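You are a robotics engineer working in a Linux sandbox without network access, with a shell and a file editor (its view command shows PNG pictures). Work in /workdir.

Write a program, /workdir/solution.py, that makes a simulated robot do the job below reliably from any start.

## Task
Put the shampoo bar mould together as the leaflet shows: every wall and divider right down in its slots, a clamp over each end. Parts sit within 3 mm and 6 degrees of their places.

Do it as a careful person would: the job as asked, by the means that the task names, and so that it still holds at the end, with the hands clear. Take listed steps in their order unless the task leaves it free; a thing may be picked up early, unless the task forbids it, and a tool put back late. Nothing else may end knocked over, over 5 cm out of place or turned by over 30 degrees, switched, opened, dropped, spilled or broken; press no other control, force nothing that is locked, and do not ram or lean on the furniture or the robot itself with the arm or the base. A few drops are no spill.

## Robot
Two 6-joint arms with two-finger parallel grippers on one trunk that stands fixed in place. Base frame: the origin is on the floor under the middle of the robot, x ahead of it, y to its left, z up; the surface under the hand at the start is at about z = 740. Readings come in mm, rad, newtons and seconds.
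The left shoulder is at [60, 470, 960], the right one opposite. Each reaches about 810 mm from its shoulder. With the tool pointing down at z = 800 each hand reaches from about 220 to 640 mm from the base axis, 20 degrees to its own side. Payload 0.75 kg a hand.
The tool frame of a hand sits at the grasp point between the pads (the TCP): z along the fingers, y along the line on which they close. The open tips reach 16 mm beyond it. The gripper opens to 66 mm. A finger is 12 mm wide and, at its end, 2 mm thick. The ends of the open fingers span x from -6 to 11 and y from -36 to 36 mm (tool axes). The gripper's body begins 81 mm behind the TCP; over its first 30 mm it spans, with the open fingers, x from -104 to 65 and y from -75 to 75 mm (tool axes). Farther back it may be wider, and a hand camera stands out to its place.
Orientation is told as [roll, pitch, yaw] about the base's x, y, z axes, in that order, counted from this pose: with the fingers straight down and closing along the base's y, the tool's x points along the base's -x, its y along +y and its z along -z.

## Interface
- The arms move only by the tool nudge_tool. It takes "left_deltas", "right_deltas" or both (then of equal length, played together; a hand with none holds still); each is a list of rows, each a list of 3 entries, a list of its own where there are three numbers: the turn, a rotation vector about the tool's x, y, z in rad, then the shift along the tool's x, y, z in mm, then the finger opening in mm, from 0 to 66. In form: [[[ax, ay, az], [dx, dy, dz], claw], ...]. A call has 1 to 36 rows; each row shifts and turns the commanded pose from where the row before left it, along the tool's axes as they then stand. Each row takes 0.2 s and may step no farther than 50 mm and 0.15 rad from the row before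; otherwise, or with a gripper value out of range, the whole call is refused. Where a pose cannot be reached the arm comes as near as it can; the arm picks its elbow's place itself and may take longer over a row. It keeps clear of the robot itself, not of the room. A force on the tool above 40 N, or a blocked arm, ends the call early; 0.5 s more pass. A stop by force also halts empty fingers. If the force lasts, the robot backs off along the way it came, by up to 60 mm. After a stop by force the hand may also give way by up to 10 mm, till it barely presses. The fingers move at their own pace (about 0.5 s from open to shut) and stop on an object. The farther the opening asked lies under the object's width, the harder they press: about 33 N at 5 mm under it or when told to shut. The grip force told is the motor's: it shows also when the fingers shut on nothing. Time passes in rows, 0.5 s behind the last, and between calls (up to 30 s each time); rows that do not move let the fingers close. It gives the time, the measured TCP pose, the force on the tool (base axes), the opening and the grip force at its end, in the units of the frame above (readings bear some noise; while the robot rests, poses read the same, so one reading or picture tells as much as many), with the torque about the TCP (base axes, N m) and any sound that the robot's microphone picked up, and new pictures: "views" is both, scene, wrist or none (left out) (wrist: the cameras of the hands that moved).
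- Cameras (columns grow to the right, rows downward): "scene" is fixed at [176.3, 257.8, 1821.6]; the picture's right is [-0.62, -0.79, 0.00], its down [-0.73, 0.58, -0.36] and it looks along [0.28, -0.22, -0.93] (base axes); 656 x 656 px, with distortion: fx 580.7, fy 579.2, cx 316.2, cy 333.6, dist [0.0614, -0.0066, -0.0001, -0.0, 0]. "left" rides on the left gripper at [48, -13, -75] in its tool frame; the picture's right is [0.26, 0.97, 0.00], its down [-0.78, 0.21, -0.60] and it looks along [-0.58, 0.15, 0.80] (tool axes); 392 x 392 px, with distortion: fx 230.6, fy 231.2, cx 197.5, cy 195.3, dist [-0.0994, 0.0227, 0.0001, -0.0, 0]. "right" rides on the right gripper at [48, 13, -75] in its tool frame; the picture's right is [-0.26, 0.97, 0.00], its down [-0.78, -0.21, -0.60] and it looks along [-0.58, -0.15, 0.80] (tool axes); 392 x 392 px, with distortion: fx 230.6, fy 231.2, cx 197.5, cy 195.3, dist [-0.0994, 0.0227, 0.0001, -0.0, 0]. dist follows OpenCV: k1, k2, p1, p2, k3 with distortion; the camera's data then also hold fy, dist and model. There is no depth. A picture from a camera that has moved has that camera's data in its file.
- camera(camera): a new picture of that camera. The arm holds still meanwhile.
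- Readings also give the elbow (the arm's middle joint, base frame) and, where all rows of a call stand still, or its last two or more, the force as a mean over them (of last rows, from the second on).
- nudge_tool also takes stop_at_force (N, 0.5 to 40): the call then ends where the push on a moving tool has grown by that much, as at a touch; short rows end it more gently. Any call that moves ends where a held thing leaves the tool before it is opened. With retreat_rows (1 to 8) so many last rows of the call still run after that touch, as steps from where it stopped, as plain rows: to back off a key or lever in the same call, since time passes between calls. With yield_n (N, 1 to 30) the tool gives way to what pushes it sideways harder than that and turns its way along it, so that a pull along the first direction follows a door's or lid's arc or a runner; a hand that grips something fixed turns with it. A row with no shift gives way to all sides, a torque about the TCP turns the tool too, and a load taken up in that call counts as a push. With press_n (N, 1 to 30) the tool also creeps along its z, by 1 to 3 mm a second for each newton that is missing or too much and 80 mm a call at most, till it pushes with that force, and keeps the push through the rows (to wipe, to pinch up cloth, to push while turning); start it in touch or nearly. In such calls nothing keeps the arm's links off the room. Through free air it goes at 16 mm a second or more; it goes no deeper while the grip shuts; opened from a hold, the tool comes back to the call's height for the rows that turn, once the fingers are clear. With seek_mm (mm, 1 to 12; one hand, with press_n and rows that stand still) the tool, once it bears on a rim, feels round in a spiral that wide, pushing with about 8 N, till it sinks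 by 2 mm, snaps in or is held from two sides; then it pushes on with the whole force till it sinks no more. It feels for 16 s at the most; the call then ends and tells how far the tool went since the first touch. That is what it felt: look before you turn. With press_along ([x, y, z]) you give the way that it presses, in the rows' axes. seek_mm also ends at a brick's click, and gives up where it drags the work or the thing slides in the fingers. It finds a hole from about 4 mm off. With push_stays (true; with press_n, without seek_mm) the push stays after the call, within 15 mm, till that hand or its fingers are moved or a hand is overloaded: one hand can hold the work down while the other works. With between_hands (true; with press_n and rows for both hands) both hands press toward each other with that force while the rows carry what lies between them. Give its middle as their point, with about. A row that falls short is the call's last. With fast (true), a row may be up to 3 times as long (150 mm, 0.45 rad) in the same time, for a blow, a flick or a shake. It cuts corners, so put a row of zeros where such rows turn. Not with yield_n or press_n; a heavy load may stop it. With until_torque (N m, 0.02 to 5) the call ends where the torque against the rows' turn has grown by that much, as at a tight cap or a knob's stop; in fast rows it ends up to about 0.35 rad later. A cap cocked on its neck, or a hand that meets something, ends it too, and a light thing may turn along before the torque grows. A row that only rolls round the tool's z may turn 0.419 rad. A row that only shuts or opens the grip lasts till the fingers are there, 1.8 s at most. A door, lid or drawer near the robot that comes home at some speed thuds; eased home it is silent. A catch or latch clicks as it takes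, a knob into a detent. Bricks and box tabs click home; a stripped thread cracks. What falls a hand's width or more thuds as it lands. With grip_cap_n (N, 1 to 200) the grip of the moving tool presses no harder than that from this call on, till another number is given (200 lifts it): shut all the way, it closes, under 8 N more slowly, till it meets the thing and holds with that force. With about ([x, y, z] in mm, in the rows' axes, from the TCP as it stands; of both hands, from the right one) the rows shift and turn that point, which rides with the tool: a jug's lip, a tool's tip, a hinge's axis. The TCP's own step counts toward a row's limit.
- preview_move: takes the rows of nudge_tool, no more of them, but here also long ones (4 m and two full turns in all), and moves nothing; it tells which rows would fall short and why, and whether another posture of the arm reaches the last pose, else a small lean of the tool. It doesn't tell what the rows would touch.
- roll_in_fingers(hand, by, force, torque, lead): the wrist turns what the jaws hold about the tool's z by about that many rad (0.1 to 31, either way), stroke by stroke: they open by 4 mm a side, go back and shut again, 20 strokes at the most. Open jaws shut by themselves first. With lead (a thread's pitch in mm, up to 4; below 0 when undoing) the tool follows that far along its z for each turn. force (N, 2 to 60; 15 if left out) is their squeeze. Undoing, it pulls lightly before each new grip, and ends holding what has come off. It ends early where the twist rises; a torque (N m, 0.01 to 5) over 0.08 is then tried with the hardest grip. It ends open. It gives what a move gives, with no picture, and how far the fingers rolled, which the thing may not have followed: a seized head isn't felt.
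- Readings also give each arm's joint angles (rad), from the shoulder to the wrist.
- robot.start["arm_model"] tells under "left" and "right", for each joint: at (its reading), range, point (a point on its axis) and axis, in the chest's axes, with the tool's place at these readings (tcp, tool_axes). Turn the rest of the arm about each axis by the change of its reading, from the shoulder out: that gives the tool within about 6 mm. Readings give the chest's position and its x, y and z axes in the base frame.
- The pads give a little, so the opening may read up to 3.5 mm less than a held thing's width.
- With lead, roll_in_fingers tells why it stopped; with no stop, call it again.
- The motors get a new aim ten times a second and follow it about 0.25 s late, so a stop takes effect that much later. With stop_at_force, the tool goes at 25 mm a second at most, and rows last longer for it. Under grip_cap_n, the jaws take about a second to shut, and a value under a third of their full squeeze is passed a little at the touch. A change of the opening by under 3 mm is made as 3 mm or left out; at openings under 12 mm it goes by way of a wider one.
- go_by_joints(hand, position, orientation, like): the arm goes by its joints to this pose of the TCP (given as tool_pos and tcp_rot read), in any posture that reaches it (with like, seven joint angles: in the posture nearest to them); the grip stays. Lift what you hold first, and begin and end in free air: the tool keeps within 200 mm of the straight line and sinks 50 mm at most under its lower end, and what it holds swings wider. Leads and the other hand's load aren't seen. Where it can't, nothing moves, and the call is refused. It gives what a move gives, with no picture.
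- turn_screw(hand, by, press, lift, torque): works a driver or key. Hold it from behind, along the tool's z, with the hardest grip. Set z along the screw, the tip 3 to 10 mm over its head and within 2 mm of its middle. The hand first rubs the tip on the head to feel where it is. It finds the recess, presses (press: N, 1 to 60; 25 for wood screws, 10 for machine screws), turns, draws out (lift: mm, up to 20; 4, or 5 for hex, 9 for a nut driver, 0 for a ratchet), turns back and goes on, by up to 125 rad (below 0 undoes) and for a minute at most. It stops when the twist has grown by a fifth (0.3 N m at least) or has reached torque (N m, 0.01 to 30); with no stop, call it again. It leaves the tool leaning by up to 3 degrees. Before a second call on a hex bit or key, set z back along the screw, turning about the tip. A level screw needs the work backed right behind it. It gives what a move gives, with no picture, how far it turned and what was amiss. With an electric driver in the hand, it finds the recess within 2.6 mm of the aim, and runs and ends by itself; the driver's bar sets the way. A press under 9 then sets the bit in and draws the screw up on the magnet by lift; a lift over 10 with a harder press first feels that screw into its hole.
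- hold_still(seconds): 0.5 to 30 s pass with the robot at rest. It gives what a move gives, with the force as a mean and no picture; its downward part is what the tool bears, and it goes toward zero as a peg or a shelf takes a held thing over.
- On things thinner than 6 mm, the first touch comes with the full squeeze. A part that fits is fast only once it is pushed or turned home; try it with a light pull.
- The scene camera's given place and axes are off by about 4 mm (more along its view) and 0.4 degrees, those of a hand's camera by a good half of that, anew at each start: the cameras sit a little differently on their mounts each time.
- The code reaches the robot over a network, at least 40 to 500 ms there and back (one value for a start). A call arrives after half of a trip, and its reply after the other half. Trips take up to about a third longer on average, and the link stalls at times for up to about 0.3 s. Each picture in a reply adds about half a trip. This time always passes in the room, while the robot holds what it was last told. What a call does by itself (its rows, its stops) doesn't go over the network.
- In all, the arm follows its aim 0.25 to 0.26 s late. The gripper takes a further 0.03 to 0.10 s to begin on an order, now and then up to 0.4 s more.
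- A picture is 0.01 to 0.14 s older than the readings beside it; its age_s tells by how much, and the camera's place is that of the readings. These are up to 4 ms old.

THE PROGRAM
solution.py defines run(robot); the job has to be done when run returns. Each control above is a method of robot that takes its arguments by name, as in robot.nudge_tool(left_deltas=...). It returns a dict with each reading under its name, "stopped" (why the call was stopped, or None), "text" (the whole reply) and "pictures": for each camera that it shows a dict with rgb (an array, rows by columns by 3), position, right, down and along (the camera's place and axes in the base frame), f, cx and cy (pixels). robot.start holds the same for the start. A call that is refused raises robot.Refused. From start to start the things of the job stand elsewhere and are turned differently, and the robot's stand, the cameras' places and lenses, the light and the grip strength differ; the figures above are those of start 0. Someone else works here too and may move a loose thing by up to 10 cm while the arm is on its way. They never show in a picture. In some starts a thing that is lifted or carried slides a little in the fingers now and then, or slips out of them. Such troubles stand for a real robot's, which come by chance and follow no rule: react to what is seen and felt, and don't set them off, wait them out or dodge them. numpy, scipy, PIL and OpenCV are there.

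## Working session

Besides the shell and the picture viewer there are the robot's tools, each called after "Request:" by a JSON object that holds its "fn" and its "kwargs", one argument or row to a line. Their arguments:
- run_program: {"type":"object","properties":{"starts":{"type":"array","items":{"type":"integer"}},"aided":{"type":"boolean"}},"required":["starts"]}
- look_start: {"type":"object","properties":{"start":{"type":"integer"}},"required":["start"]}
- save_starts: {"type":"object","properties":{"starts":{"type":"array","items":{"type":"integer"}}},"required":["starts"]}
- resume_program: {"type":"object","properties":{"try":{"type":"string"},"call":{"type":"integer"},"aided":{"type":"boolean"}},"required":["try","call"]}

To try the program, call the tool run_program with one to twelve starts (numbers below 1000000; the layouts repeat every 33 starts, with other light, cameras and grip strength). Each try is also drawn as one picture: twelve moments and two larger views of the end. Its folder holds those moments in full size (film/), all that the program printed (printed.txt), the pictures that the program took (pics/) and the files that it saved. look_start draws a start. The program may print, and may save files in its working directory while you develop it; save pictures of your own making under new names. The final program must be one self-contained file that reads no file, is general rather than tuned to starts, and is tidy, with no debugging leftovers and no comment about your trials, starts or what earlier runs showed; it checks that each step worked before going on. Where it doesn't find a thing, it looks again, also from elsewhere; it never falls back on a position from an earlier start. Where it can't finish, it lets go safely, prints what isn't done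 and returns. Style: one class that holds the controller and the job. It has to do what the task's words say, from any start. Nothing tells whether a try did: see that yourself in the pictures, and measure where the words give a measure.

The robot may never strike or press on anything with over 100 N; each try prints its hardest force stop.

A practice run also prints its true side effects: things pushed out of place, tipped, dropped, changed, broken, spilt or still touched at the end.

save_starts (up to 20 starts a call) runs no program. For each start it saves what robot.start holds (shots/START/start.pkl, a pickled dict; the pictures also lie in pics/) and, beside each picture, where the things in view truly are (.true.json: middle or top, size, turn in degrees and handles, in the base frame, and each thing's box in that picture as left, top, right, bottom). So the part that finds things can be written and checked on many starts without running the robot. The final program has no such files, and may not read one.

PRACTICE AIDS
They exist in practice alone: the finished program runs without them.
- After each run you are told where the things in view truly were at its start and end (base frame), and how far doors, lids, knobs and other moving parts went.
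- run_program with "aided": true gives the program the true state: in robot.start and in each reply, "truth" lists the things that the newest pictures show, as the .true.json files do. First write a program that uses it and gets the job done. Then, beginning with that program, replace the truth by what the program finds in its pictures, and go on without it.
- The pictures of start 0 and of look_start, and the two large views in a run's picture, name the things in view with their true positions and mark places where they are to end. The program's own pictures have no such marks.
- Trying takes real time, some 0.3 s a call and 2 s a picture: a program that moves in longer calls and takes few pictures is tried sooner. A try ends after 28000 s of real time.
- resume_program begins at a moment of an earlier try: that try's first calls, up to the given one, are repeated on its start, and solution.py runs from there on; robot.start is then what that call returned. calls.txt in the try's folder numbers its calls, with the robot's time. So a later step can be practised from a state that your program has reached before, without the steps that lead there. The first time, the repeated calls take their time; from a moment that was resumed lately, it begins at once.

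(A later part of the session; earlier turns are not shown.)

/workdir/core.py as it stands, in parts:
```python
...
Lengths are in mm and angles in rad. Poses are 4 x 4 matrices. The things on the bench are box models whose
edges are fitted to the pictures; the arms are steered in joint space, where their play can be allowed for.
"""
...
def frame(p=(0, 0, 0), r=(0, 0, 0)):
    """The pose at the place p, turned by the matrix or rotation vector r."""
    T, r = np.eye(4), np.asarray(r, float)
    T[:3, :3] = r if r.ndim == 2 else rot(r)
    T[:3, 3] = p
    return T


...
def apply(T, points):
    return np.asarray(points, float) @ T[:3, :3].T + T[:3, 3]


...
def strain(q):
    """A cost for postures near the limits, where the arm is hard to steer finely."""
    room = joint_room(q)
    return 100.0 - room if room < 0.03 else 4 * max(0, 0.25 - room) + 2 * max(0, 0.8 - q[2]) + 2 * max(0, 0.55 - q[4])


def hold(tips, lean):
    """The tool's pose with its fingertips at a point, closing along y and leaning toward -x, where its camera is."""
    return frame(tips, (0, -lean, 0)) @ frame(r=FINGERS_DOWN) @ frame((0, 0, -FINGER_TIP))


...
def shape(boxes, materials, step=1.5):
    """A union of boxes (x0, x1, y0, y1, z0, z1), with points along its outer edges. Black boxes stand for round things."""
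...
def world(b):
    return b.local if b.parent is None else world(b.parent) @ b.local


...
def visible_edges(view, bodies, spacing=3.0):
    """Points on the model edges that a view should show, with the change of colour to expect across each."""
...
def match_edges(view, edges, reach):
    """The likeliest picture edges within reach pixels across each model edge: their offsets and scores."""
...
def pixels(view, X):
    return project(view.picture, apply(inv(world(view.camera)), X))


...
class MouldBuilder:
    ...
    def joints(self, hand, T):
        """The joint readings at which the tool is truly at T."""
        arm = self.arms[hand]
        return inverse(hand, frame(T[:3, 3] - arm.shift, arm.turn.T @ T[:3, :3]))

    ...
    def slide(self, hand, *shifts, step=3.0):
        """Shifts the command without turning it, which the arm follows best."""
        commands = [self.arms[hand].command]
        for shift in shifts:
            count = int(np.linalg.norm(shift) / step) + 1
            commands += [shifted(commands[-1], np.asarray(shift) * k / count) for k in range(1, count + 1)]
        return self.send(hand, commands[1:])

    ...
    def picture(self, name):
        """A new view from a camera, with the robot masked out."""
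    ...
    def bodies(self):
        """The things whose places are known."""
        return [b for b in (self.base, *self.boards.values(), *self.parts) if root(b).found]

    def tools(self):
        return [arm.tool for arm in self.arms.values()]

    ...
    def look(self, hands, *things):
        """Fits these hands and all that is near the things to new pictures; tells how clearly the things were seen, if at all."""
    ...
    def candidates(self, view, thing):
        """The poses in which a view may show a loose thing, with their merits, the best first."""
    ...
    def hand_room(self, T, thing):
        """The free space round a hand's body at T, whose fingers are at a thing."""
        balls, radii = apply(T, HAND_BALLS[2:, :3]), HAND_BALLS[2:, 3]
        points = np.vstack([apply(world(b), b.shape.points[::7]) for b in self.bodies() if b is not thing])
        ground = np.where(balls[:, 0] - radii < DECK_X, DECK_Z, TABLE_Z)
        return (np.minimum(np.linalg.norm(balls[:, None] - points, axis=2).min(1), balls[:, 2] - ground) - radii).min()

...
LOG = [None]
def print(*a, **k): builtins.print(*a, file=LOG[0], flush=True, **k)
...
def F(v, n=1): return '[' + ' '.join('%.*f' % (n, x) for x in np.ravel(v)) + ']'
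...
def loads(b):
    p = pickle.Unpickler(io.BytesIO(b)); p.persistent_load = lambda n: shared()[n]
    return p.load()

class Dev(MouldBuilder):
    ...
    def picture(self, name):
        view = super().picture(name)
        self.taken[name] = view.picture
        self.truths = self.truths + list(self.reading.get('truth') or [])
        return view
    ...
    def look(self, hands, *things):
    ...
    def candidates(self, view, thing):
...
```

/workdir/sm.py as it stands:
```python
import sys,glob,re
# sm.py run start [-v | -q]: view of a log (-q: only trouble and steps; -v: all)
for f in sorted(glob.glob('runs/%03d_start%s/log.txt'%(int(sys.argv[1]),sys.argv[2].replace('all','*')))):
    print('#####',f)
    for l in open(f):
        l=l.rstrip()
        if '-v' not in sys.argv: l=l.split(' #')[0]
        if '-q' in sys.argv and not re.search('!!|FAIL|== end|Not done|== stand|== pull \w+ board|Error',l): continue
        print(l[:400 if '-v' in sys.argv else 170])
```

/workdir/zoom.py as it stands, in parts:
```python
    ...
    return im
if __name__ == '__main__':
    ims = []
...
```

```bash
cd /workdir; python sm.py 19 10
```

```text
##### runs/019_start10/log.txt
    C1 scene base [0.92 0.71] abs [-0.1 -1.2] yaw -7 true -7
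    C2 scene board [0.88 0.61]
    C3 scene board [0.92 0.61]
    C4 scene clamp [0.70 0.53] abs [-2.3 -1.6 0.5] dyaw -0 tilt 4
    L5 board 0.86 abs [-0.0 -2.5] yaw -86 true -86
    C6 left clamp [0.77 0.51] abs [-1.3 2.3 0.5] dyaw -1 tilt 4
    C7 scene clamp [0.67 0.62] abs [-16.8 0.5 -18.0] dyaw 0 tilt 0 lying
    L8 board 0.87 abs [-0.7 -3.3] yaw -90 true -90
    C9 right clamp [0.69 0.37] abs [0.2 -1.4 -0.0] dyaw -0 tilt 0
== pull right board [604.3 -238.3] -90 -> [564.6 -243.3] -90 room [-54 -67 -80]
    L10 board 0.88 abs [-0.7 -3.2] yaw -90 true -90
    L11 board 0.78 abs [-0.7 -3.3] yaw -90 true -90
    L12 board 0.68 abs [1.9 -3.5] yaw -89 true -89
    L13 board 0.69 abs [2.1 -2.9] yaw -89 true -89
    L14 board 0.71 abs [2.6 -3.9] yaw -90 true -89
    L15 board 0.69 abs [2.7 -3.5] yaw -90 true -89
    L16 board 0.68 abs [2.5 -3.5] yaw -90 true -89
    L17 board 0.88 abs [7.5 -3.1] yaw -90 true -89
   now [568.5 -241.1] -90
    C18 scene clamp [0.63 0.56] abs [1.3 -0.5 -0.0] dyaw -0 tilt 0
    L19 board 0.88 abs [7.2 -3.1] yaw -90 true -89
    C20 right clamp [0.71 0.43] abs [8.6 -0.5 -0.0] dyaw -1 tilt 0
== pull left base [527.9 112.8] -7 -> [360.0 60.0] -54 room [33 33 33 33 40 49 23 38]
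    L21 base 0.99 abs [-0.5 0.6] yaw -7 true -7
    L22 base 0.95 abs [-0.5 0.6] yaw -7 true -7
    L23 base 0.86 abs [-0.1 2.0] yaw -7 true -7
    L24 base 0.86 abs [0.3 2.1] yaw -7 true -7
    L25 base 0.87 abs [1.3 1.7] yaw -7 true -7
    L26 base 0.84 abs [2.4 2.3] yaw -7 true -7
    L27 base 0.97 abs [0.5 2.1] yaw -9 true -8
    L28 base 0.98 abs [-2.3 7.5] yaw -20 true -19
    L29 base 0.95 abs [0.4 1.3] yaw -44 true -43
    L30 base 0.95 abs [6.4 3.0] yaw -57 true -56
    L31 base 0.90 abs [1.6 -6.3] yaw -61 true -59
    L32 base 0.87 abs [3.1 -7.5] yaw -60 true -58
    L33 base 0.94 abs [-4.0 3.4] yaw -60 true -59
   now [351.0 55.4] -60
== pick left side [551 380 780] t 155.6
    L34 base 0.98 abs [-3.9 3.3] yaw -60 true -59
    L35 side 0.96 abs [-0.5 -1.0 0.0] dyaw -0 tilt 0
  plan cost 0.10 tilt 0 lean -18 tips [0 0 12] w 11.3
    L36 side 0.86 rel [-0.5 0.8 1.3]
    L37 side 0.86 rel [-0.5 0.3 0.2]
    L38 side 0.89 rel [-1.4 0.4 0.3]
  in       near [0.0 -0.3 0.4] far [0.2 1.3 8.2] F [1 -3 3]
  down 3s  near [-1.3 -0.3 -0.5] far [-1.3 0.5 1.6] F [-11 12 6]
    L39 side 0.90 rel [-0.9 -1.1 0.4]
  sits [-0.5 -0.8 0.4 -0.5 -1.5 0.5]
== pull right board [568.2 -241.1] -90 -> [548.4 -243.8] -90 room [-48 -54 -61]
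    L40 board 0.83 abs [7.3 -3.1] yaw -90 true -89
    L41 board 0.82 abs [7.2 -3.0] yaw -90 true -89
    L42 board 0.59 abs [5.3 -3.2] yaw -90 true -89
    L43 board 0.58 abs [5.7 -2.8] yaw -89 true -88
    L44 board 0.67 abs [3.4 -3.6] yaw -89 true -88
    L45 board 0.77 abs [3.9 -3.4] yaw -89 true -88
    L46 board 0.75 abs [3.8 -3.2] yaw -89 true -88
    L47 board 0.85 abs [9.7 -1.9] yaw -89 true -88
   now [554.7 -241.9] -89
    C48 scene clamp [0.62 0.60] abs [1.2 -0.7 -0.0] dyaw -0 tilt 0
    L49 board 0.88 abs [9.7 -2.0] yaw -89 true -88
    C50 right clamp [0.72 0.51] abs [10.9 0.7 -0.0] dyaw -1 tilt 0
== pick left side [616 386 780] t 267.1
    L51 base 0.80 abs [-4.0 3.3] yaw -60 true -59
    L52 side 0.97 abs [-1.1 -3.8 0.0] dyaw 0 tilt 0
  plan cost 0.10 tilt 0 lean -18 tips [0 0 12] w 11.3
    L53 side 0.84 rel [-1.2 -0.4 1.5]
    L54 side 0.81 rel [-1.3 -0.1 -0.4]
    L55 side 0.75 rel [-1.0 -0.5 0.5]
  in       near [0.2 -1.1 2.0] far [0.3 -0.4 9.1] F [3 -2 4]
  down 3s  near [-1.0 -0.8 -0.5] far [-1.0 -0.9 0.3] F [-6 13 5]
    L56 side 0.91 rel [-0.9 -1.1 0.0]
  sits [0.3 -1.4 0.0 0.3 -1.4 0.1]
== pick right end [656 -312 774] t 321.6
    L57 base 0.96 abs [-3.4 3.5] yaw -60 true -59
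    L58 end 0.89 abs [8.7 -2.9 -0.0] dyaw -1 tilt 0
  plan cost 1.58 tilt 4 lean -12 tips [-26 0 6] w 8.8
    L59 end 0.85 rel [-1.3 0.9 0.4]
    L60 end 0.85 rel [-1.2 0.2 -0.1]
    L61 end 0.84 rel [-0.8 0.9 0.1]
  in       near [2.1 0.3 38.9] far [2.3 0.1 45.5] F [-10 -10 2]
  down 6s  near [0.5 0.7 0.0] far [0.5 0.1 0.0] F [-3 -3 7]
    L62 end 0.88 rel [1.4 -0.3 0.8]
  sits [1.2 -0.7 0.7 1.2 -0.2 1.0]
== pick right end [651 -166 774] t 372.6
    L63 base 0.94 abs [-1.4 2.5] yaw -59 true -59
    L64 end 0.87 abs [7.2 0.5 -0.0] dyaw -1 tilt 0
  plan cost 1.78 tilt 5 lean -36 tips [26 -0 6] w 8.8
    L65 end 0.87 rel [0.5 -0.3 -0.2]
    L66 end 0.87 rel [-0.3 -0.8 0.9]
    L67 end 0.90 rel [0.4 -1.0 -0.0]
  in       near [1.1 -0.3 39.0] far [1.4 -0.5 47.0] F [-0 2 3]
  down 18s near [-3.0 -2.0 5.9] far [-3.0 -2.8 6.3] F [-5 -19 8]
    L68 end 0.84 rel [-2.9 -0.2 -0.4]
  !! sits not [-3.9 -0.9 -0.2 -3.9 -0.6 -0.6]
  !! SETBACK RuntimeError('the end wall does not sit right down') t 443.4
== pick right end [303 147 789] t 448.3
    L69 end 0.90 rel [-2.1 -0.3 -1.2]
  plan cost 0.30 tilt 0 lean -24 tips [26 -0 6] w 8.8
    L70 end 0.83 rel [0.1 -0.2 0.2]
    L71 end 0.86 rel [0.1 -0.4 -0.1]
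    L72 end 0.88 rel [0.9 0.2 -0.1]
  !! NOT IN near [1.0 -0.4 42.3] far [1.3 -0.4 49.5] F [5 20 -2]
    L73 end 0.87 rel [-0.2 -0.2 0.6]
    L74 end 0.89 rel [0.8 -0.0 0.7]
  !! NOT IN near [0.8 -0.9 43.8] far [1.1 -0.5 51.6] F [4 17 -2]
    L75 end 0.87 rel [0.0 -0.3 0.9]
    L76 end 0.89 rel [0.2 -0.6 0.2]
  !! NOT IN near [1.7 -0.8 42.6] far [2.0 -0.8 49.9] F [5 19 -2]
    L77 end 0.87 rel [0.7 -0.6 1.0]
    L78 end 0.89 rel [0.6 0.0 0.0]
  !! NOT IN near [0.7 -0.4 41.4] far [0.9 -0.7 48.6] F [6 21 -2]
    L79 end 0.85 rel [0.2 -0.4 0.6]
    L80 end 0.90 rel [0.3 -0.5 0.1]
  !! NOT IN near [-0.0 0.2 43.3] far [0.2 0.5 51.0] F [5 19 -1]
    L81 end 0.84 rel [0.1 -0.4 0.2]
    L82 end 0.87 rel [0.6 -0.3 0.1]
  !! NOT IN near [-0.6 -2.9 50.0] far [-0.3 -2.4 58.3] F [4 15 2]
  !! SETBACK RuntimeError('the end wall does not go into its slots') t 541.0
    L83 end 0.86 rel [0.3 -0.3 0.8]
    L84 end 0.86 rel [-0.2 -0.4 0.5]
    L85 end 0.90 rel [-0.1 -0.1 0.2]
  in       near [2.4 -0.7 40.6] far [2.6 -0.8 47.9] F [5 19 -3]
  down 9s  near [0.4 -1.1 0.6] far [0.4 -0.9 0.9] F [-3 -6 5]
    L86 end 0.89 rel [-0.1 -0.1 -0.0]
  sits [-0.4 -0.6 0.5 -0.4 -0.7 -0.5]
== pick left long [686 388 774] t 574.1
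    L87 base 0.94 abs [-1.5 2.2] yaw -60 true -60
    L88 long 0.95 abs [0.6 -4.3 0.0] dyaw -0 tilt 0
  plan cost 10.92 tilt 9 lean -18 tips [-40 0 6] w 2.9
    L89 long 0.88 rel [0.6 -0.4 -0.1]
    L90 long 0.87 rel [1.0 0.4 0.3]
    L91 long 0.88 rel [0.2 0.4 -0.1]
  !! NOT IN near [0.4 1.2 39.8] far [0.6 1.9 48.1] F [0 -2 4]
    L92 long 0.88 rel [1.1 0.3 0.5]
    L93 long 0.89 rel [0.9 0.2 0.1]
  in       near [0.6 1.4 38.2] far [0.8 2.1 46.2] F [1 -1 3]
  down 8s  near [-1.5 1.2 -0.0] far [-1.5 1.0 0.9] F [1 -2 7]
    L94 long 0.90 rel [0.8 0.6 -0.1]
  sits [1.3 1.7 -0.2 1.3 1.4 -0.1]
== pick right short [515 -170 780] t 652.8
    L95 base 0.94 abs [-1.7 1.9] yaw -60 true -60
    L96 short 0.96 abs [6.0 1.0 0.1] dyaw -1 tilt 0
  plan cost 0.06 tilt 0 lean -18 tips [-16 0 12] w 2.9
    L97 short 0.83 rel [-0.7 0.3 -0.1]
    L98 short 0.80 rel [0.2 -0.4 -0.0]
    L99 short 0.83 rel [-0.5 -0.8 -0.3]
  in       near [1.2 -0.4 39.0] far [1.4 0.1 46.5] F [1 1 3]
  down 8s  near [-0.1 0.6 -0.3] far [-0.1 1.0 0.2] F [-2 -2 8]
    L100 short 0.91 rel [-0.9 -0.1 0.2]
  sits [-0.2 0.7 0.2 -0.2 1.0 0.3]
== pick right short [518 -313 780] t 717.1
    L101 base 0.92 abs [-1.5 2.4] yaw -60 true -60
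    L102 short 0.82 abs [4.1 -0.3 0.0] dyaw -1 tilt 0
  plan cost 0.06 tilt 0 lean -18 tips [-16 0 12] w 2.9
    L103 short 0.83 rel [-0.7 -0.3 0.4]
    L104 short 0.77 rel [-0.9 0.5 -0.3]
    L105 short 0.82 rel [-0.9 -0.5 0.6]
  !! NOT IN near [1.5 0.2 43.9] far [1.8 0.8 51.4] F [6 12 -2]
    L106 short 0.74 rel [-1.0 0.1 0.7]
    L107 short 0.78 rel [-0.8 0.1 0.1]
  !! NOT IN near [0.2 0.4 43.9] far [0.6 0.9 52.5] F [5 11 -1]
    L108 short 0.74 rel [-0.7 -0.2 0.4]
    L109 short 0.81 rel [-1.1 -0.2 0.8]
  !! NOT IN near [0.9 -0.0 43.1] far [1.2 0.7 50.5] F [6 12 -2]
    L110 short 0.78 rel [-1.4 -0.2 0.6]
    L111 short 0.80 rel [-0.9 0.4 0.2]
  !! NOT IN near [1.9 0.4 42.3] far [2.2 0.7 50.3] F [6 12 -2]
    L112 short 0.78 rel [-0.4 -0.3 0.5]
    L113 short 0.80 rel [-1.0 0.1 0.8]
  !! NOT IN near [0.7 0.7 43.0] far [1.0 0.8 50.7] F [7 11 -0]
    L114 short 0.78 rel [-1.1 0.3 0.8]
    L115 short 0.82 rel [-1.2 -0.5 0.7]
  !! NOT IN near [0.9 0.3 43.8] far [1.2 -0.1 51.5] F [6 12 -1]
  !! SETBACK RuntimeError('the short divider does not go into its slots') t 836.3
    L116 short 0.85 rel [-0.5 -0.4 -0.1]
    L117 short 0.76 rel [-1.3 -0.1 0.3]
    L118 short 0.80 rel [-0.7 -0.2 0.6]
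  !! NOT IN near [1.4 0.8 42.9] far [1.7 0.6 50.2] F [6 11 -1]
    L119 short 0.79 rel [-1.0 -0.0 0.1]
    L120 short 0.80 rel [-1.2 -0.6 0.4]
  !! NOT IN near [1.9 0.6 42.5] far [2.1 0.1 50.1] F [7 12 -2]
    L121 short 0.76 rel [-0.4 0.2 0.5]
    L122 short 0.81 rel [-0.8 -0.0 0.6]
  !! NOT IN near [0.6 0.8 43.8] far [0.8 0.2 51.4] F [6 10 -1]
    L123 short 0.74 rel [-0.6 -0.5 0.2]
    L124 short 0.78 rel [-0.7 -0.3 0.5]
  !! NOT IN near [2.8 0.7 41.9] far [3.1 0.0 49.0] F [6 12 -2]
    L125 short 0.81 rel [-1.2 0.2 0.5]
    L126 short 0.79 rel [-1.2 -0.3 0.3]
  in       near [2.0 0.8 40.8] far [2.2 0.5 47.9] F [7 13 -3]
  down 8s  near [-0.2 1.0 0.4] far [-0.2 1.2 0.7] F [1 2 8]
    L127 short 0.91 rel [-1.0 -0.9 -0.1]
  sits [-0.2 0.5 -0.2 -0.2 -0.1 0.1]
== pick right short [580 -168 780] t 916.0
    L128 base 0.95 abs [-1.5 2.2] yaw -60 true -60
    L129 short 0.75 abs [5.4 -1.6 0.0] dyaw -1 tilt 0
  plan cost 0.06 tilt 0 lean -18 tips [16 -0 12] w 2.9
    L130 short 0.83 rel [0.3 0.1 0.2]
    L131 short 0.78 rel [-0.2 -0.1 0.4]
    L132 short 0.80 rel [0.5 0.6 0.5]
  !! NOT IN near [1.1 -0.7 42.8] far [1.3 -0.8 50.4] F [6 12 -1]
    L133 short 0.82 rel [0.1 0.2 0.5]
    L134 short 0.75 rel [0.5 0.1 0.2]
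  !! NOT IN near [1.5 -0.6 42.5] far [1.8 -0.3 50.0] F [6 15 -2]
    L135 short 0.75 rel [0.1 0.3 0.2]
    L136 short 0.73 rel [-0.4 0.4 0.2]
  !! NOT IN near [1.6 -0.7 44.6] far [1.9 -0.6 52.0] F [7 14 -2]
    L137 short 0.79 rel [0.1 0.1 0.7]
    L138 short 0.78 rel [0.8 0.4 0.4]
  !! NOT IN near [0.5 -0.7 42.6] far [0.7 -0.5 50.2] F [6 13 -0]
    L139 short 0.80 rel [0.6 0.1 0.0]
    L140 short 0.76 rel [0.2 0.3 0.3]
  !! NOT IN near [1.3 -0.2 43.5] far [1.5 -0.3 51.2] F [7 14 -2]
    L141 short 0.74 rel [0.5 -0.3 0.2]
    L142 short 0.82 rel [0.5 0.4 0.4]
  !! NOT IN near [1.2 -0.7 41.8] far [1.4 -1.0 49.1] F [6 13 -2]
  !! SETBACK RuntimeError('the short divider does not go into its slots') t 1034.7
    L143 short 0.81 rel [0.0 0.7 -0.4]
    L144 short 0.80 rel [-0.1 0.2 0.7]
    L145 short 0.80 rel [0.1 0.5 0.6]
  !! NOT IN near [0.7 -0.8 43.9] far [1.0 -0.8 51.4] F [5 10 -1]
    L146 short 0.80 rel [0.4 0.3 0.6]
    L147 short 0.77 rel [0.0 0.2 -0.2]
  !! NOT IN near [0.4 -0.8 42.8] far [0.7 -1.2 51.0] F [7 13 -1]
    L148 short 0.78 rel [0.9 0.2 0.5]
    L149 short 0.78 rel [0.3 0.7 0.3]
  !! NOT IN near [3.3 -0.7 41.9] far [3.5 -1.0 48.7] F [6 14 -1]
    L150 short 0.80 rel [0.5 -0.1 0.8]
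    L151 short 0.78 rel [0.5 -0.1 -0.0]
  in       near [1.9 -0.9 39.7] far [2.1 -0.3 46.3] F [6 14 -2]
  down 9s  near [0.1 -0.9 0.5] far [0.1 -1.0 1.2] F [0 2 8]
    L152 short 0.91 rel [0.7 0.5 -0.3]
  sits [0.3 -0.1 -0.1 0.3 -0.3 -0.5]
== pick right short [582 -313 780] t 1109.9
    L153 base 0.95 abs [-1.7 2.2] yaw -60 true -60
    L154 short 0.63 abs [3.8 -1.1 0.0] dyaw -1 tilt 0
  plan cost 0.13 tilt 0 lean -18 tips [-16 0 12] w 2.9
    L155 short 0.88 rel [-0.1 -0.4 -0.0]
    L156 short 0.80 rel [0.6 0.3 0.3]
    L157 short 0.79 rel [0.2 0.1 0.2]
  in       near [1.2 0.2 40.8] far [1.4 -0.2 47.8] F [7 19 -2]
  down 8s  near [0.2 0.9 0.2] far [0.2 0.7 0.5] F [-1 0 8]
    L158 short 0.91 rel [-0.1 -0.2 -0.3]
  sits [-0.7 0.8 -0.2 -0.7 0.3 -0.3]
== pick right clamp [451 -241 771] t 1172.5
    L159 base 0.95 abs [-1.7 2.3] yaw -60 true -60
    L160 clamp 0.90 abs [5.4 -0.0 1.9] dyaw 0 tilt 0
  plan cost 0.10 tilt 0 lean -18 tips [0 0 9] w 13.0
    L161 clamp 0.76 rel [0.1 -1.9 -7.9]
    L162 clamp 0.79 rel [-0.6 -1.8 -2.3]
    L163 clamp 0.81 rel [0.1 -0.5 -1.6]
  !! NOT IN near [-2.7 2.4 18.7] far [-2.5 1.7 26.2] F [-3 -2 3]
    L164 clamp 0.80 rel [-0.1 -0.7 -1.4]
    L165 clamp 0.80 rel [-0.9 -0.2 -1.5]
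  in       near [-2.2 0.8 16.6] far [-1.9 1.4 24.4] F [-4 -5 2]
  down 5s  near [-1.0 2.6 -1.1] far [-1.0 1.8 -0.2] F [0 0 6]
    L166 clamp 0.88 rel [-0.0 -0.4 -1.7]
  sits [0.6 2.0 -1.6 0.6 1.3 -1.8]
== pick left clamp [402 395 764] t 1241.5
    L167 base 0.95 abs [-1.1 2.2] yaw -60 true -60
    L168 clamp 0.84 abs [-1.7 0.8 -0.9] dyaw -0 tilt 4
  plan cost 0.10 tilt 0 lean -18 tips [0 0 9] w 12.5
    L169 clamp 0.89 rel [2.5 0.1 0.2]
    L170 clamp 0.88 rel [2.4 -0.6 -1.1]
    L171 clamp 0.91 rel [3.0 -0.3 -1.3]
  in       near [0.2 -0.4 17.2] far [0.3 -0.4 22.0] F [2 -1 3]
  down 5s  near [0.7 -0.8 -0.4] far [0.7 -1.0 -0.9] F [2 -1 3]
    L172 clamp 0.88 rel [2.6 -0.4 -1.5]
  sits [0.1 -1.3 -0.9 0.1 -1.6 -2.0]
== end t 1311.2 fitted 11/workdir/sm.py:8: SyntaxWarning: invalid escape sequence '\w'
  if '-q' in sys.argv and not re.search('!!|FAIL|== end|Not done|== stand|== pull \w+ board|Error',l): continue
```

```bash
cd /workdir && python sm.py 19 1 | grep -v "^    L[0-9]* \(side\|end\|long\|short\|base\)" | cut -c1-150
```

```text
##### runs/019_start1/log.txt
    C1 scene base [0.90 0.64] abs [5.4 6.7] yaw -12 true 168
    C2 scene board [0.88 0.64]
    C3 scene board [0.93 0.57]
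    C4 scene clamp [0.74 0.41] abs [3.6 7.0 0.5] dyaw 0 tilt 4
    L5 board 0.87 abs [2.7 5.5] yaw -90 true -91
    C6 left clamp [0.78 0.55] abs [-0.7 0.2 0.5] dyaw 2 tilt 4
    C7 scene clamp [0.74 0.61] abs [6.3 5.4 0.0] dyaw 0 tilt 90 lying
    L8 board 0.92 abs [2.9 5.2] yaw -90 true -90
    C9 right clamp [0.79 0.48] abs [2.7 2.4 0.0] dyaw 1 tilt 90 lying
== pull left base [533.4 22.7] -12 -> [360.0 -0.0] -54 room [27 25 23 22 28 38 40 55]
   now [342.6 -6.1] -60
== pick left side [526 298 780] t 93.1
  plan cost 0.10 tilt 0 lean -18 tips [0 0 12] w 11.5
  in       near [0.1 -0.7 0.9] far [0.2 -0.7 8.8] F [1 -2 3]
  down 2s  near [-0.8 -0.5 -0.6] far [-0.8 -0.7 0.9] F [-9 11 3]
  sits [-0.5 -0.7 0.2 -0.5 -1.0 0.3]
== pick left side [590 300 780] t 147.9
  plan cost 0.10 tilt 0 lean -18 tips [0 0 12] w 11.1
  in       near [0.0 1.2 -0.3] far [0.2 -1.2 8.8] F [-0 -1 3]
  down 2s  near [-0.3 0.5 -1.3] far [-0.3 -1.9 0.8] F [-6 10 4]
  sits [-0.1 -0.0 -1.0 -0.1 -0.8 0.4]
== pick right end [658 -401 774] t 200.5
  plan cost 0.27 tilt 0 lean -6 tips [-14 0 6] w 8.9
  in       near [-0.6 -1.5 38.3] far [-0.3 -1.9 45.2] F [2 1 3]
  down 8s  near [-1.5 -1.2 1.0] far [-1.5 -1.1 1.6] F [1 1 4]
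  sits [0.6 0.1 0.3 0.6 0.2 -0.1]
== pick right end [661 -261 774] t 264.2
  plan cost 0.65 tilt 1 lean -30 tips [26 -0 6] w 8.9
  in       near [1.4 -0.7 38.4] far [1.6 -0.6 45.2] F [1 1 3]
  !! stop right None ["right hand out of reach, approached as far as the arm can: row 3 (row 3: the arm would meet the robot's body; short by 3.0 mm a
  down 17s near [-4.3 -2.8 3.6] far [-4.3 -2.5 4.9] F [-6 -17 16]
  !! sits not [-4.5 -0.7 -0.9 -4.5 -1.0 -2.3]
  !! SETBACK RuntimeError('the end wall does not sit right down') t 332.1
== pick right end [295 91 787] t 336.6
  plan cost 0.05 tilt 0 lean -18 tips [14 -0 6] w 8.9
  in       near [1.6 -0.8 40.0] far [1.8 -0.2 46.8] F [1 2 4]
  down 8s  near [-0.8 -0.5 -0.7] far [-0.8 -0.7 -0.6] F [-0 2 7]
  sits [-1.1 -0.9 0.2 -1.1 -0.7 -0.9]
== pick left long [660 298 774] t 381.7
  plan cost 0.76 tilt 2 lean -18 tips [-40 0 6] w 3.0
  in       near [0.7 0.8 40.0] far [0.8 1.4 47.1] F [1 -1 4]
  down 7s  near [0.1 -0.1 -0.3] far [0.1 -0.2 -1.0] F [0 0 6]
  sits [-0.2 -0.6 0.2 -0.2 -0.7 -0.7]
== pick right short [525 -260 780] t 442.2
  plan cost 0.06 tilt 0 lean -18 tips [-16 0 12] w 3.0
  in       near [2.5 -0.0 38.7] far [2.7 -0.4 45.6] F [1 2 3]
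  down 8s  near [0.1 0.3 -1.4] far [0.1 0.2 -0.5] F [2 3 7]
  sits [-0.4 0.3 -0.2 -0.4 -0.2 -0.0]
== pick right short [526 -405 780] t 499.7
  plan cost 0.06 tilt 0 lean -18 tips [-16 0 12] w 3.0
  in       near [0.5 -0.6 38.9] far [0.7 -0.8 45.8] F [0 1 4]
  down 8s  near [-0.4 -0.9 -0.5] far [-0.4 -0.5 -0.2] F [0 1 7]
  sits [0.3 -0.4 -0.4 0.3 0.0 0.0]
== pick right short [592 -260 780] t 554.7
  plan cost 0.06 tilt 0 lean -18 tips [-16 0 12] w 3.0
  in       near [0.0 -0.0 38.6] far [0.2 0.5 45.9] F [1 2 4]
  down 8s  near [-0.0 -0.4 -0.4] far [-0.0 -0.2 -0.1] F [-3 -6 5]
  sits [0.4 0.1 -0.4 0.4 0.4 0.1]
== pick right short [592 -405 780] t 616.5
  plan cost 0.06 tilt 0 lean -18 tips [-16 0 12] w 3.0
  in       near [1.4 0.3 39.9] far [1.7 0.6 47.7] F [0 2 3]
  down 8s  near [1.0 0.3 1.3] far [1.0 0.7 1.6] F [0 2 4]
  sits [-0.5 0.9 -0.2 -0.5 1.1 -0.1]
== stand up right
    L83 clamp 0.91 abs [2.2 0.1 0.7] dyaw 0 tilt 90
    L84 clamp 0.73 abs [1.6 0.4 0.6] dyaw 0 tilt 90
    L85 clamp 0.72 abs [1.5 -0.6 0.1] dyaw 1 tilt 90
== stand up right
    L86 clamp 0.66 abs [1.4 -0.3 0.3] dyaw 0 tilt 90
    L87 clamp 0.75 abs [0.8 0.0 0.3] dyaw 0 tilt 90
  !! stop right stopped in row 8 (right hand): the force on the tool passed its limit at 46 N (the readings are from after the stop); the commanded po
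  !! stop right stopped in row 6 (right hand): the force on the tool passed its limit at 44 N (the readings are from after the stop); the commanded po
    L88 clamp 0.67 abs [2.4 -0.3 3.3] dyaw 0 tilt 90
== stand up right
    L89 clamp 0.83 abs [2.5 0.2 3.3] dyaw 0 tilt 90
    L90 clamp 0.75 abs [2.2 0.0 3.2] dyaw -0 tilt 90
    L91 clamp 0.65 abs [5.4 3.3 -2.3] dyaw 0 tilt 90
== stand up right
    L92 clamp 0.65 abs [5.7 2.7 -2.2] dyaw 0 tilt 90
    L93 clamp 0.79 abs [5.6 2.1 -2.1] dyaw 0 tilt 90
  !! stop right None ["right hand out of reach, approached as far as the arm can: row 6 (row 6: the arm would meet the robot's body; short by 4.0 mm a
  !! stop right stopped in row 4 (right hand): the force on the tool passed its limit at 50 N (the readings are from after the stop); the commanded po
    L94 clamp 0.64 abs [0.0 0.9 3.5] dyaw -1 tilt 90
== stand up right
    L95 clamp 0.65 abs [0.2 1.3 3.8] dyaw -1 tilt 90
    L96 clamp 0.86 abs [-0.6 0.7 3.6] dyaw -0 tilt 90
  !! stop right stopped in row 5 (right hand): the force on the tool passed its limit at 47 N (the readings are from after the stop); the commanded po
    L97 clamp 0.69 abs [0.9 -3.1 5.3] dyaw 0 tilt 90
== stand up right
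    L98 clamp 0.68 abs [0.6 -3.0 5.1] dyaw 0 tilt 90
    L99 clamp 0.85 abs [0.5 -3.6 5.0] dyaw 0 tilt 90
  !! stop right stopped in row 5 (right hand): the force on the tool passed its limit at 48 N (the readings are from after the stop); the commanded po
    L100 clamp 0.62 abs [3.1 -0.8 0.7] dyaw 1 tilt 90
== stand up right
    L101 clamp 0.86 abs [4.8 1.6 1.8] dyaw 1 tilt 90
    L102 clamp 0.71 abs [4.0 1.5 1.8] dyaw 1 tilt 90
  !! stop right stopped in row 5 (right hand): the force on the tool passed its limit at 44 N (the readings are from after the stop); the commanded po
  !! stop right stopped in row 5 (right hand): the force on the tool passed its limit at 44 N (the readings are from after the stop); the commanded po
    L103 clamp 0.64 abs [3.6 -1.3 1.2] dyaw 1 tilt 90
== stand up right
    L104 clamp 0.64 abs [3.7 -1.2 1.4] dyaw 1 tilt 90
    L105 clamp 0.72 abs [3.2 -1.6 1.3] dyaw 1 tilt 90
  !! stop right stopped in row 8 (right hand): the force on the tool passed its limit at 40 N (the readings are from after the stop); the commanded po
  !! stop right stopped in row 2 (right hand): the force on the tool passed its limit at 41 N (the readings are from after the stop); the commanded po
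    L106 clamp 0.68 abs [1.8 -2.6 3.8] dyaw 0 tilt 90
== stand up right
    L107 clamp 0.69 abs [1.8 -2.3 3.9] dyaw 0 tilt 90
    L108 clamp 0.79 abs [1.7 -2.5 3.8] dyaw 0 tilt 90
  !! stop right stopped in row 6 (right hand): the force on the tool passed its limit at 48 N (the readings are from after the stop); the commanded po
    L109 clamp 0.66 abs [0.7 -3.0 5.3] dyaw 0 tilt 90
== stand up right
    L110 clamp 0.75 abs [1.0 -2.6 5.3] dyaw 0 tilt 90
    L111 clamp 0.75 abs [1.0 -2.8 5.3] dyaw -0 tilt 90
  !! stop right stopped in row 4 (right hand): the force on the tool passed its limit at 42 N (the readings are from after the stop); the commanded po
    L112 clamp 0.62 abs [4.6 -1.6 0.5] dyaw 1 tilt 90
== stand up right
    L113 clamp 0.62 abs [4.5 -1.4 0.8] dyaw 0 tilt 90
    L114 clamp 0.75 abs [4.2 -1.8 0.7] dyaw 0 tilt 90
  !! stop right stopped in row 7 (right hand): the force on the tool passed its limit at 49 N (the readings are from after the stop); the commanded po
  !! stop right stopped in row 6 (right hand): the force on the tool passed its limit at 40 N (the readings are from after the stop); the commanded po
    L115 clamp 0.67 abs [3.5 -0.8 2.9] dyaw -0 tilt 90
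== stand up right
    L116 clamp 0.68 abs [3.0 -1.2 2.9] dyaw -0 tilt 90
    L117 clamp 0.73 abs [2.7 -1.3 2.8] dyaw 0 tilt 90
  !! stop right stopped in row 9 (right hand): the force on the tool passed its limit at 46 N (the readings are from after the stop); the commanded po
  !! SETBACK RuntimeError('the clamp is not in the fingers') t 1137.9
== stand up right
    L118 FAIL clamp 0.00 abs [5.7 72.7 2.8] dyaw 1 tilt 90
  !! SETBACK RuntimeError('the clamp is not where it was') t 1150.1
    C119 scene clamp [0.36 0.36] abs [326.1 -3.7 25.0] dyaw 45 tilt 90
    L120 board 0.76 abs [3.1 2.4] yaw -90 true -90
    C121 right clamp [0.40 0.33] abs [316.7 54.2 25.0] dyaw 46 tilt 90
    L122 board 0.93 abs [3.0 2.3] yaw -90 true -90
    C123 right clamp [0.41 0.33] abs [318.8 -84.5 25.0] dyaw 47 tilt 90
    L124 board 0.81 abs [3.0 2.4] yaw -89 true -90
    C125 right clamp [0.37 0.29] abs [321.1 -14.7 25.0] dyaw 46 tilt 90
    L126 board 0.76 abs [2.9 2.4] yaw -90 true -90
    C127 right clamp [0.42 0.39] abs [276.3 -13.2 25.0] dyaw 47 tilt 90
    L128 board 0.85 abs [2.9 2.4] yaw -90 true -90
    C129 right clamp [0.52 0.50] abs [314.9 -83.9 25.0] dyaw 47 tilt 90
    L130 board 0.87 abs [3.0 2.3] yaw -89 true -90
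    C131 right clamp [0.56 0.46] abs [277.2 -85.0 25.0] dyaw 48 tilt 90
    L132 board 0.88 abs [3.0 2.4] yaw -89 true -90
    C133 right clamp [0.48 0.41] abs [227.5 -4.8 26.6] dyaw 44 tilt 90
    L134 board 0.81 abs [3.0 2.4] yaw -89 true -90
    C135 right clamp [0.47 0.40] abs [308.8 -78.9 25.0] dyaw 46 tilt 90
    L136 board 0.94 abs [3.0 2.3] yaw -89 true -90
    C137 right clamp [0.63 0.54] abs [318.2 -84.0 25.0] dyaw 47 tilt 90
== pick right clamp [581 -370 772] t 1224.3
    L139 clamp 0.57 abs [323.6 -74.9 18.0] dyaw 46 tilt 90
  plan cost 0.10 tilt 0 lean -18 tips [0 0 9] w 14.1
  !! stop right stopped in row 23 (right hand): the held thing left the tool; the commanded pose is now the measured one ['stops so far: 14, the harde
  !! SETBACK RuntimeError('the right arm was stopped on its way') t 1255.5
    C140 scene clamp [0.56 0.56] abs [3.2 2.0 0.0] dyaw 1 tilt 90 lying
    L141 FAIL board 0.00 abs [150.1 -183.7] yaw -89 true -29
    C142 right clamp [0.45 0.43] abs [115.5 0.2 20.5] dyaw 12 tilt 90
    L143 FAIL board 0.00 abs [150.1 -183.7] yaw -89 true -29
    C144 right clamp [0.49 0.40] abs [125.0 53.7 5.2] dyaw 13 tilt 90 lying
    L145 FAIL board 0.00 abs [150.1 -183.7] yaw -89 true -29
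    C146 right clamp [0.44 0.32] abs [119.3 -2.1 20.5] dyaw 13 tilt 90
    L147 FAIL board 0.00 abs [150.1 -183.7] yaw -89 true -29
    C148 right clamp [0.43 0.41] abs [89.7 15.8 16.0] dyaw 14 tilt 90
    L149 FAIL board 0.00 abs [150.1 -183.7] yaw -89 true -29
    C150 right clamp [0.43 0.41] abs [97.6 17.7 0.0] dyaw 18 tilt 90 lying
    L151 FAIL board 0.00 abs [150.1 -183.7] yaw -89 true -29
    C152 right clamp [0.45 0.38] abs [103.6 35.3 16.0] dyaw 4 tilt 90
    L153 FAIL board 0.00 abs [150.1 -183.7] yaw -89 true -29
    C154 right clamp [0.33 0.32] abs [151.9 -3.1 37.7] dyaw 16 tilt 90
    L155 FAIL board 0.00 abs [150.1 -183.7] yaw -89 true -29
    C156 right clamp [0.48 0.26] abs [-6.7 8.5 0.0] dyaw 0 tilt 90 lying
    L157 FAIL board 0.00 abs [150.1 -183.7] yaw -89 true -29
    C158 right clamp [0.39 0.39] abs [114.8 32.5 5.1] dyaw 42 tilt 90 lying
    L159 FAIL board 0.00 abs [150.1 -183.7] yaw -89 true -29
    C160 right clamp [0.33 0.32] abs [144.0 -25.5 25.5] dyaw 19 tilt 90 lying
    L161 FAIL board 0.00 abs [150.1 -183.7] yaw -89 true -29
    C162 right clamp [0.41 0.26] abs [106.4 3.3 0.0] dyaw 19 tilt 90 lying
  !! SETBACK RuntimeError('the clamp is not to be found') t 1346.3
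    C163 scene clamp [0.56 0.56] abs [100.3 33.8 16.0] dyaw 18 tilt 90
    L164 FAIL board 0.00 abs [150.1 -183.7] yaw -89 true -29
    C165 right clamp [0.47 0.43] abs [125.6 54.1 5.2] dyaw 13 tilt 90 lying
    L166 FAIL board 0.00 abs [150.1 -183.7] yaw -89 true -29
    C167 right clamp [0.40 0.36] abs [108.8 3.8 16.0] dyaw 12 tilt 90
    L168 FAIL board 0.00 abs [150.1 -183.7] yaw -89 true -29
    C169 right clamp [0.46 0.28] abs [122.5 -4.7 20.5] dyaw 12 tilt 90
    L170 FAIL board 0.00 abs [150.1 -183.7] yaw -89 true -29
    C171 right clamp [0.48 0.43] abs [116.6 22.1 4.5] dyaw 10 tilt 90 lying
    L172 FAIL board 0.00 abs [150.1 -183.7] yaw -89 true -29
    C173 right clamp [0.44 0.37] abs [98.4 11.6 0.0] dyaw 9 tilt 90 lying
    L174 FAIL board 0.00 abs [150.1 -183.7] yaw -89 true -29
    C175 right clamp [0.44 0.42] abs [106.0 36.2 16.0] dyaw 5 tilt 90
    L176 FAIL board 0.00 abs [150.1 -183.7] yaw -89 true -29
    C177 right clamp [0.33 0.32] abs [151.9 -3.3 37.7] dyaw 16 tilt 90
    L178 FAIL board 0.00 abs [150.1 -183.7] yaw -89 true -29
    C179 right clamp [0.53 0.25] abs [-2.0 3.9 0.0] dyaw 1 tilt 90 lying
    L180 FAIL board 0.00 abs [150.1 -183.7] yaw -89 true -29
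    C181 right clamp [0.43 0.42] abs [114.2 30.7 20.5] dyaw 38 tilt 90
    L182 FAIL board 0.00 abs [150.1 -183.7] yaw -89 true -29
    C183 right clamp [0.39 0.34] abs [156.0 -29.9 23.0] dyaw 17 tilt 90
    L184 FAIL board 0.00 abs [150.1 -183.7] yaw -89 true -29
    C185 right clamp [0.41 0.25] abs [101.8 5.9 0.0] dyaw 19 tilt 90 lying
  !! SETBACK RuntimeError('the clamp is not to be found') t 1434.9
Not done, as the clamp is not to be found: clamp, clamp
== end t 1446.4 fitted 9/workdir/sm.py:8: SyntaxWarning: invalid escape sequence '\w'
  if '-q' in sys.argv and not re.search('!!|FAIL|== end|Not done|== stand|== pull \w+ board|Error',l): continue
```

```bash
cd /workdir
sed -i "s/re.search('!!/re.search(r'!!/" sm.py
cat > replay.py <<'E'
"""replay saved looks offline: python replay.py run:start n1 n2 ... -> v/m.png"""
import sys, pickle, glob, cv2, numpy as np
import core
from core import *
class Fake:
    def __init__(s, pics, truth): s.pics, s.truth = pics, truth
    def camera(s, camera):
        p = s.pics[camera]
        return {'pictures': {camera: {**p, 'rgb': cv2.imdecode(p['rgb'], 1)}}, 'truth': s.truth}
def load(run, n):
    if ':' in run: run = rundir(run)
    state, reading, pics, truth = pickle.load(open('%s/look_%03d.pkl' % (run, n), 'rb'))
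    d, hands, things = loads(state)
    m = Dev.__new__(Dev); m.__dict__.update(d); m.reading = reading; m.robot = Fake(pics, truth); m.shot = n - 1; m.taken = {}
    for b in m.boards.values(): b.shape = board_shape(b.hand) if 'board_shape' in globals() else b.shape
    return m, hands, things
def grid(ims, cols):
    while len(ims) % cols: ims.append(np.zeros_like(ims[0]))
    return np.vstack([np.hstack(ims[i:i + cols]) for i in range(0, len(ims), cols)])
def rundir(a): return 'runs/%03d_start%s' % (int(a.split(':')[0]), a.split(':')[1])
def crop(v, near, focus, text, size=400, edges=True, margin=14):
    P = pixels(v, apply(world(focus), focus.shape.points)); n = v.mask.shape[0]
    P = P[(P > 0).all(1) & (P < n).all(1)]
    c, r = ((P.min(0) + P.max(0)) / 2, max(np.ptp(P, axis=0).max() / 2 + margin, 30)) if len(P) and margin else (np.full(2, n / 2), n / 2)
    sc = size / (2 * r)
    M = np.array([[sc, 0, size / 2 - sc * c[0]], [0, sc, size / 2 - sc * c[1]]])
    im = cv2.warpAffine(v.picture['rgb'][..., ::-1].copy(), M, (size, size), flags=cv2.INTER_CUBIC)
    e = visible_edges(v, near)
    if edges and len(e.X) > 2:
        o, s = match_edges(v, e, 3)
        for u, h in zip(e.uv * sc + M[:, 2], ((np.abs(o) < 1.3) & (s > .15)).any(1)):
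            im[int(round(u[1])):int(round(u[1])) + 2, int(round(u[0])):int(round(u[0])) + 2] = (0, 255, 0) if h else (0, 0, 255)
    cv2.putText(im, text, (4, 14), 0, 0.45, (0, 255, 255), 1)
    return im
if __name__ == '__main__':
    # tokens: run:start ; n[l|r][z = zoom on the focus][p = plain, no edges][c = candidates]
    ims = []
    for a in sys.argv[1:]:
        if ':' in a: run = a; continue
        m, hands, things = load(run, int(a.rstrip('lrzpc')))
        if 'c' in a:
            f = m.candidates(m.picture(hands[0]), things[0]); things[0].local, things[0].found = f[0][1], True
        elif hands != ['scene']: m.look(hands, *things)
        for h in hands:
            if ('l' in a or 'r' in a) and h[0] not in a: continue
            ims.append(crop(m.picture(h), m.bodies() + m.tools(), things[0], a, edges='p' not in a, margin=14 * ('z' in a)))
    cv2.imwrite('v/m.png', grid(ims, min(3, len(ims))))
E
rm zoom.py; python replay.py 19:1 84 85 87 88 137c 139p | cut -c1-100; grep -n "stopped\|force" runs/019_start1/calls.txt | head -5; sed -n 1,3p runs/019_start1/calls.txt
```

```text
    L84 clamp 0.73 abs [1.6 0.4 0.6] dyaw 0 tilt 90 # board 215/282 *clamp 166/223 0.1s right jump [
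    L85 clamp 0.72 abs [1.5 -0.6 0.1] dyaw 1 tilt 90 # base 85/97 *clamp 58/76 side 19/27 0.1s right
    L87 clamp 0.75 abs [0.8 0.0 0.3] dyaw 0 tilt 90 # base 99/113 *clamp 161/211 side 23/26 0.1s rig
    L88 clamp 0.67 abs [2.4 -0.3 3.3] dyaw 0 tilt 90 # base 96/105 *clamp 56/79 side 20/30 0.2s righ
    C137 right clamp [0.63 0.54] abs [318.2 -84.0 25.0] dyaw 47 tilt 90 
    L139 clamp 0.57 abs [323.6 -74.9 18.0] dyaw 46 tilt 90 # board 111/114 *clamp 59/98 0.1s right j
1 4.5 s nudge_tool
2 5.5 s go_by_joints
3 6.7 s nudge_tool
```

View /workdir/v/m.png

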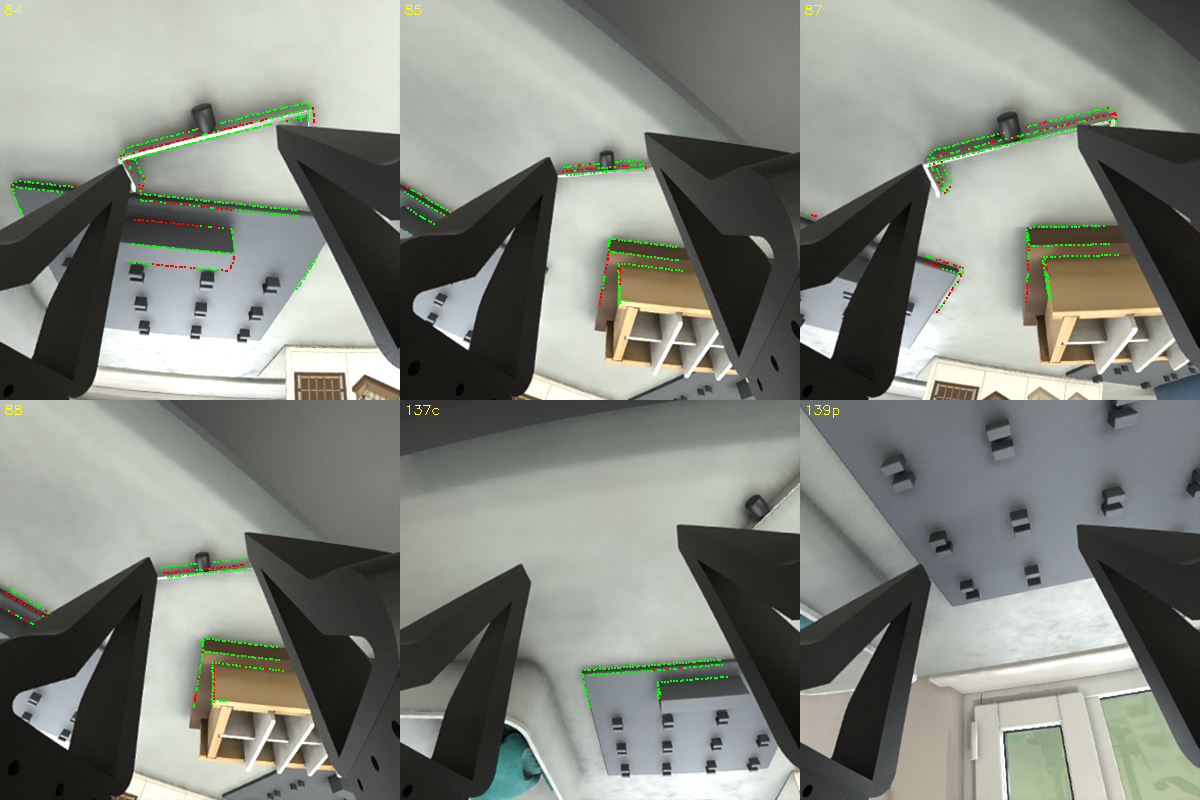

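```bash
cd /workdir && cat > t8.py <<'E'
from replay import *
for n in (83,86,89):
    m,hands,things=load('19:1',n); m.look(hands,*things); clamp=things[0]; hand='right'
    up=np.sign(world(clamp)[2,1]); print('knob dir',F(world(clamp)[:3,2],2),'at',F(world(clamp)[:3,3]),'base',F(world(m.base)[:3,3]))
    for side, lean in ((1, 0.87), (-1, 0.65), (1, 0), (-1, 0)):
        tips = frame((0, up * (6 * np.sin(lean) - 6), 9.7 + 6 * np.cos(lean)), np.array([(0, 0, -side), (-side * up, 0, 0), (0, up, 0)]).T)
        T=world(clamp)@tips @ hold((0, 0, 0), side * lean)
        print(side,lean,'z',F(T[:3,2],2),F(T[:3,3]),'q',F(m.joints(hand,T),2),'strain %.1f room %.0f'%(strain(m.joints(hand,T)),m.hand_room(T,clamp)))
E
python t8.py | cut -c1-160; grep -m3 "stop right stopped" runs/019_start1/log.txt | cut -c1-600;  ls runs/019_start1/film
```

```text
    L83 clamp 0.91 abs [2.2 0.1 0.7] dyaw 0 tilt 90 # board 205/236 *clamp 168/180 0.1s right jump [-0.3 -2.9 0.8] [-0.2 0.6 -0.2] q [0.57 0.07 2.15 -0.07 1.07 
knob dir [-0.92 -0.38 0.00] at [372.2 -314.9 747.7] base [342.6 -3.4 740.0]
1 0.87 z [0.70 0.29 -0.65] [348.4 -324.7 756.7] q [0.62 0.61 2.71 -2.88 1.08 3.12] strain 101.4 room -36
-1 0.65 z [0.56 0.23 -0.80] [349.9 -324.1 758.2] q [0.59 0.43 2.64 -2.82 0.62 -0.14] strain 101.3 room 14
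1 0 z [-0.00 0.00 -1.00] [357.7 -320.9 757.8] q [0.52 0.41 2.20 -0.15 0.51 0.26] strain 0.1 room 42
-1 0 z [-0.00 0.00 -1.00] [357.7 -320.9 757.8] q [0.52 0.41 2.20 -0.15 0.51 -2.88] strain 0.6 room 58
    L86 clamp 0.66 abs [1.4 -0.3 0.3] dyaw 0 tilt 90 # base 118/141 *clamp 127/187 side 15/23 0.2s right jump [0.7 -0.1 -1.1] [-0.1 -0.1 0.1] q [0.98 0.02 2.20 
knob dir [-0.74 -0.67 0.01] at [270.4 -211.3 747.3] base [342.6 -3.6 740.0]
1 0.87 z [0.56 0.51 -0.66] [251.4 -228.6 756.6] q [1.12 0.63 2.75 -2.78 1.12 -3.09] strain 101.3 room -81
-1 0.65 z [0.44 0.40 -0.80] [252.6 -227.5 758.0] q [1.06 0.43 2.69 -2.75 0.66 -0.09] strain 101.2 room -80
1 0 z [-0.01 -0.01 -1.00] [258.9 -221.8 757.5] q [0.93 0.38 2.27 -0.11 0.48 0.30] strain 0.1 room 25
-1 0 z [-0.01 -0.01 -1.00] [258.9 -221.8 757.5] q [0.93 0.38 2.27 -0.11 0.48 -2.84] strain 0.5 room -18
    L89 clamp 0.83 abs [2.5 0.2 3.3] dyaw 0 tilt 90 # base 115/145 *clamp 153/180 side 25/34 0.1s right jump [0.4 -0.8 1.4] [-0.2 -0.1 0.1] q [0.98 0.03 2.19 -0
knob dir [-0.73 -0.68 0.11] at [271.5 -208.8 750.3] base [342.8 -4.1 740.0]
1 0.87 z [0.51 0.46 -0.73] [253.4 -225.5 762.0] q [1.09 0.51 2.72 -2.77 0.89 3.10] strain 101.3 room -66
-1 0.65 z [0.38 0.34 -0.86] [254.7 -224.3 763.3] q [1.04 0.36 2.64 -2.64 0.46 -0.24] strain 101.1 room -64
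1 0 z [-0.07 -0.09 -0.99] [260.8 -218.6 762.0] q [0.93 0.42 2.17 -0.08 0.63 0.26] strain 0.0 room 14
-1 0 z [-0.07 -0.09 -0.99] [260.8 -218.6 762.0] q [0.93 0.42 2.17 -0.08 0.63 -2.88] strain 0.5 room -8
  !! stop right stopped in row 8 (right hand): the force on the tool passed its limit at 46 N (the readings are from after the stop); the commanded pose is now the measured one ['stops so far: 1, the hardest at 46 N', 'stopped in row 8 (right hand): the force on the tool passed its limit at 46 N (the readings are from after the stop); the commanded pose is now the measured one'] [258.5 -220.4 765.2]
  !! stop right stopped in row 6 (right hand): the force on the tool passed its limit at 44 N (the readings are from after the stop); the commanded pose is now the measured one ['stops so far: 2, the hardest at 46 N', 'stopped in row 6 (right hand): the force on the tool passed its limit at 44 N (the readings are from after the stop); the commanded pose is now the measured one'] [260.2 -220.0 765.1]
  !! stop right stopped in row 4 (right hand): the force on the tool passed its limit at 50 N (the readings are from after the stop); the commanded pose is now the measured one ['stops so far: 3, the hardest at 50 N', 'stopped in row 4 (right hand): the force on the tool passed its limit at 50 N (the readings are from after the stop); the commanded pose is now the measured one'] [262.3 -215.1 764.3]
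00_0s.png
01_51s.png
02_87s.png
03_155s.png
04_249s.png
05_391s.png
06_543s.png
07_745s.png
08_916s.png
09_1128s.png
10_1270s.png
11_1447s.png
```

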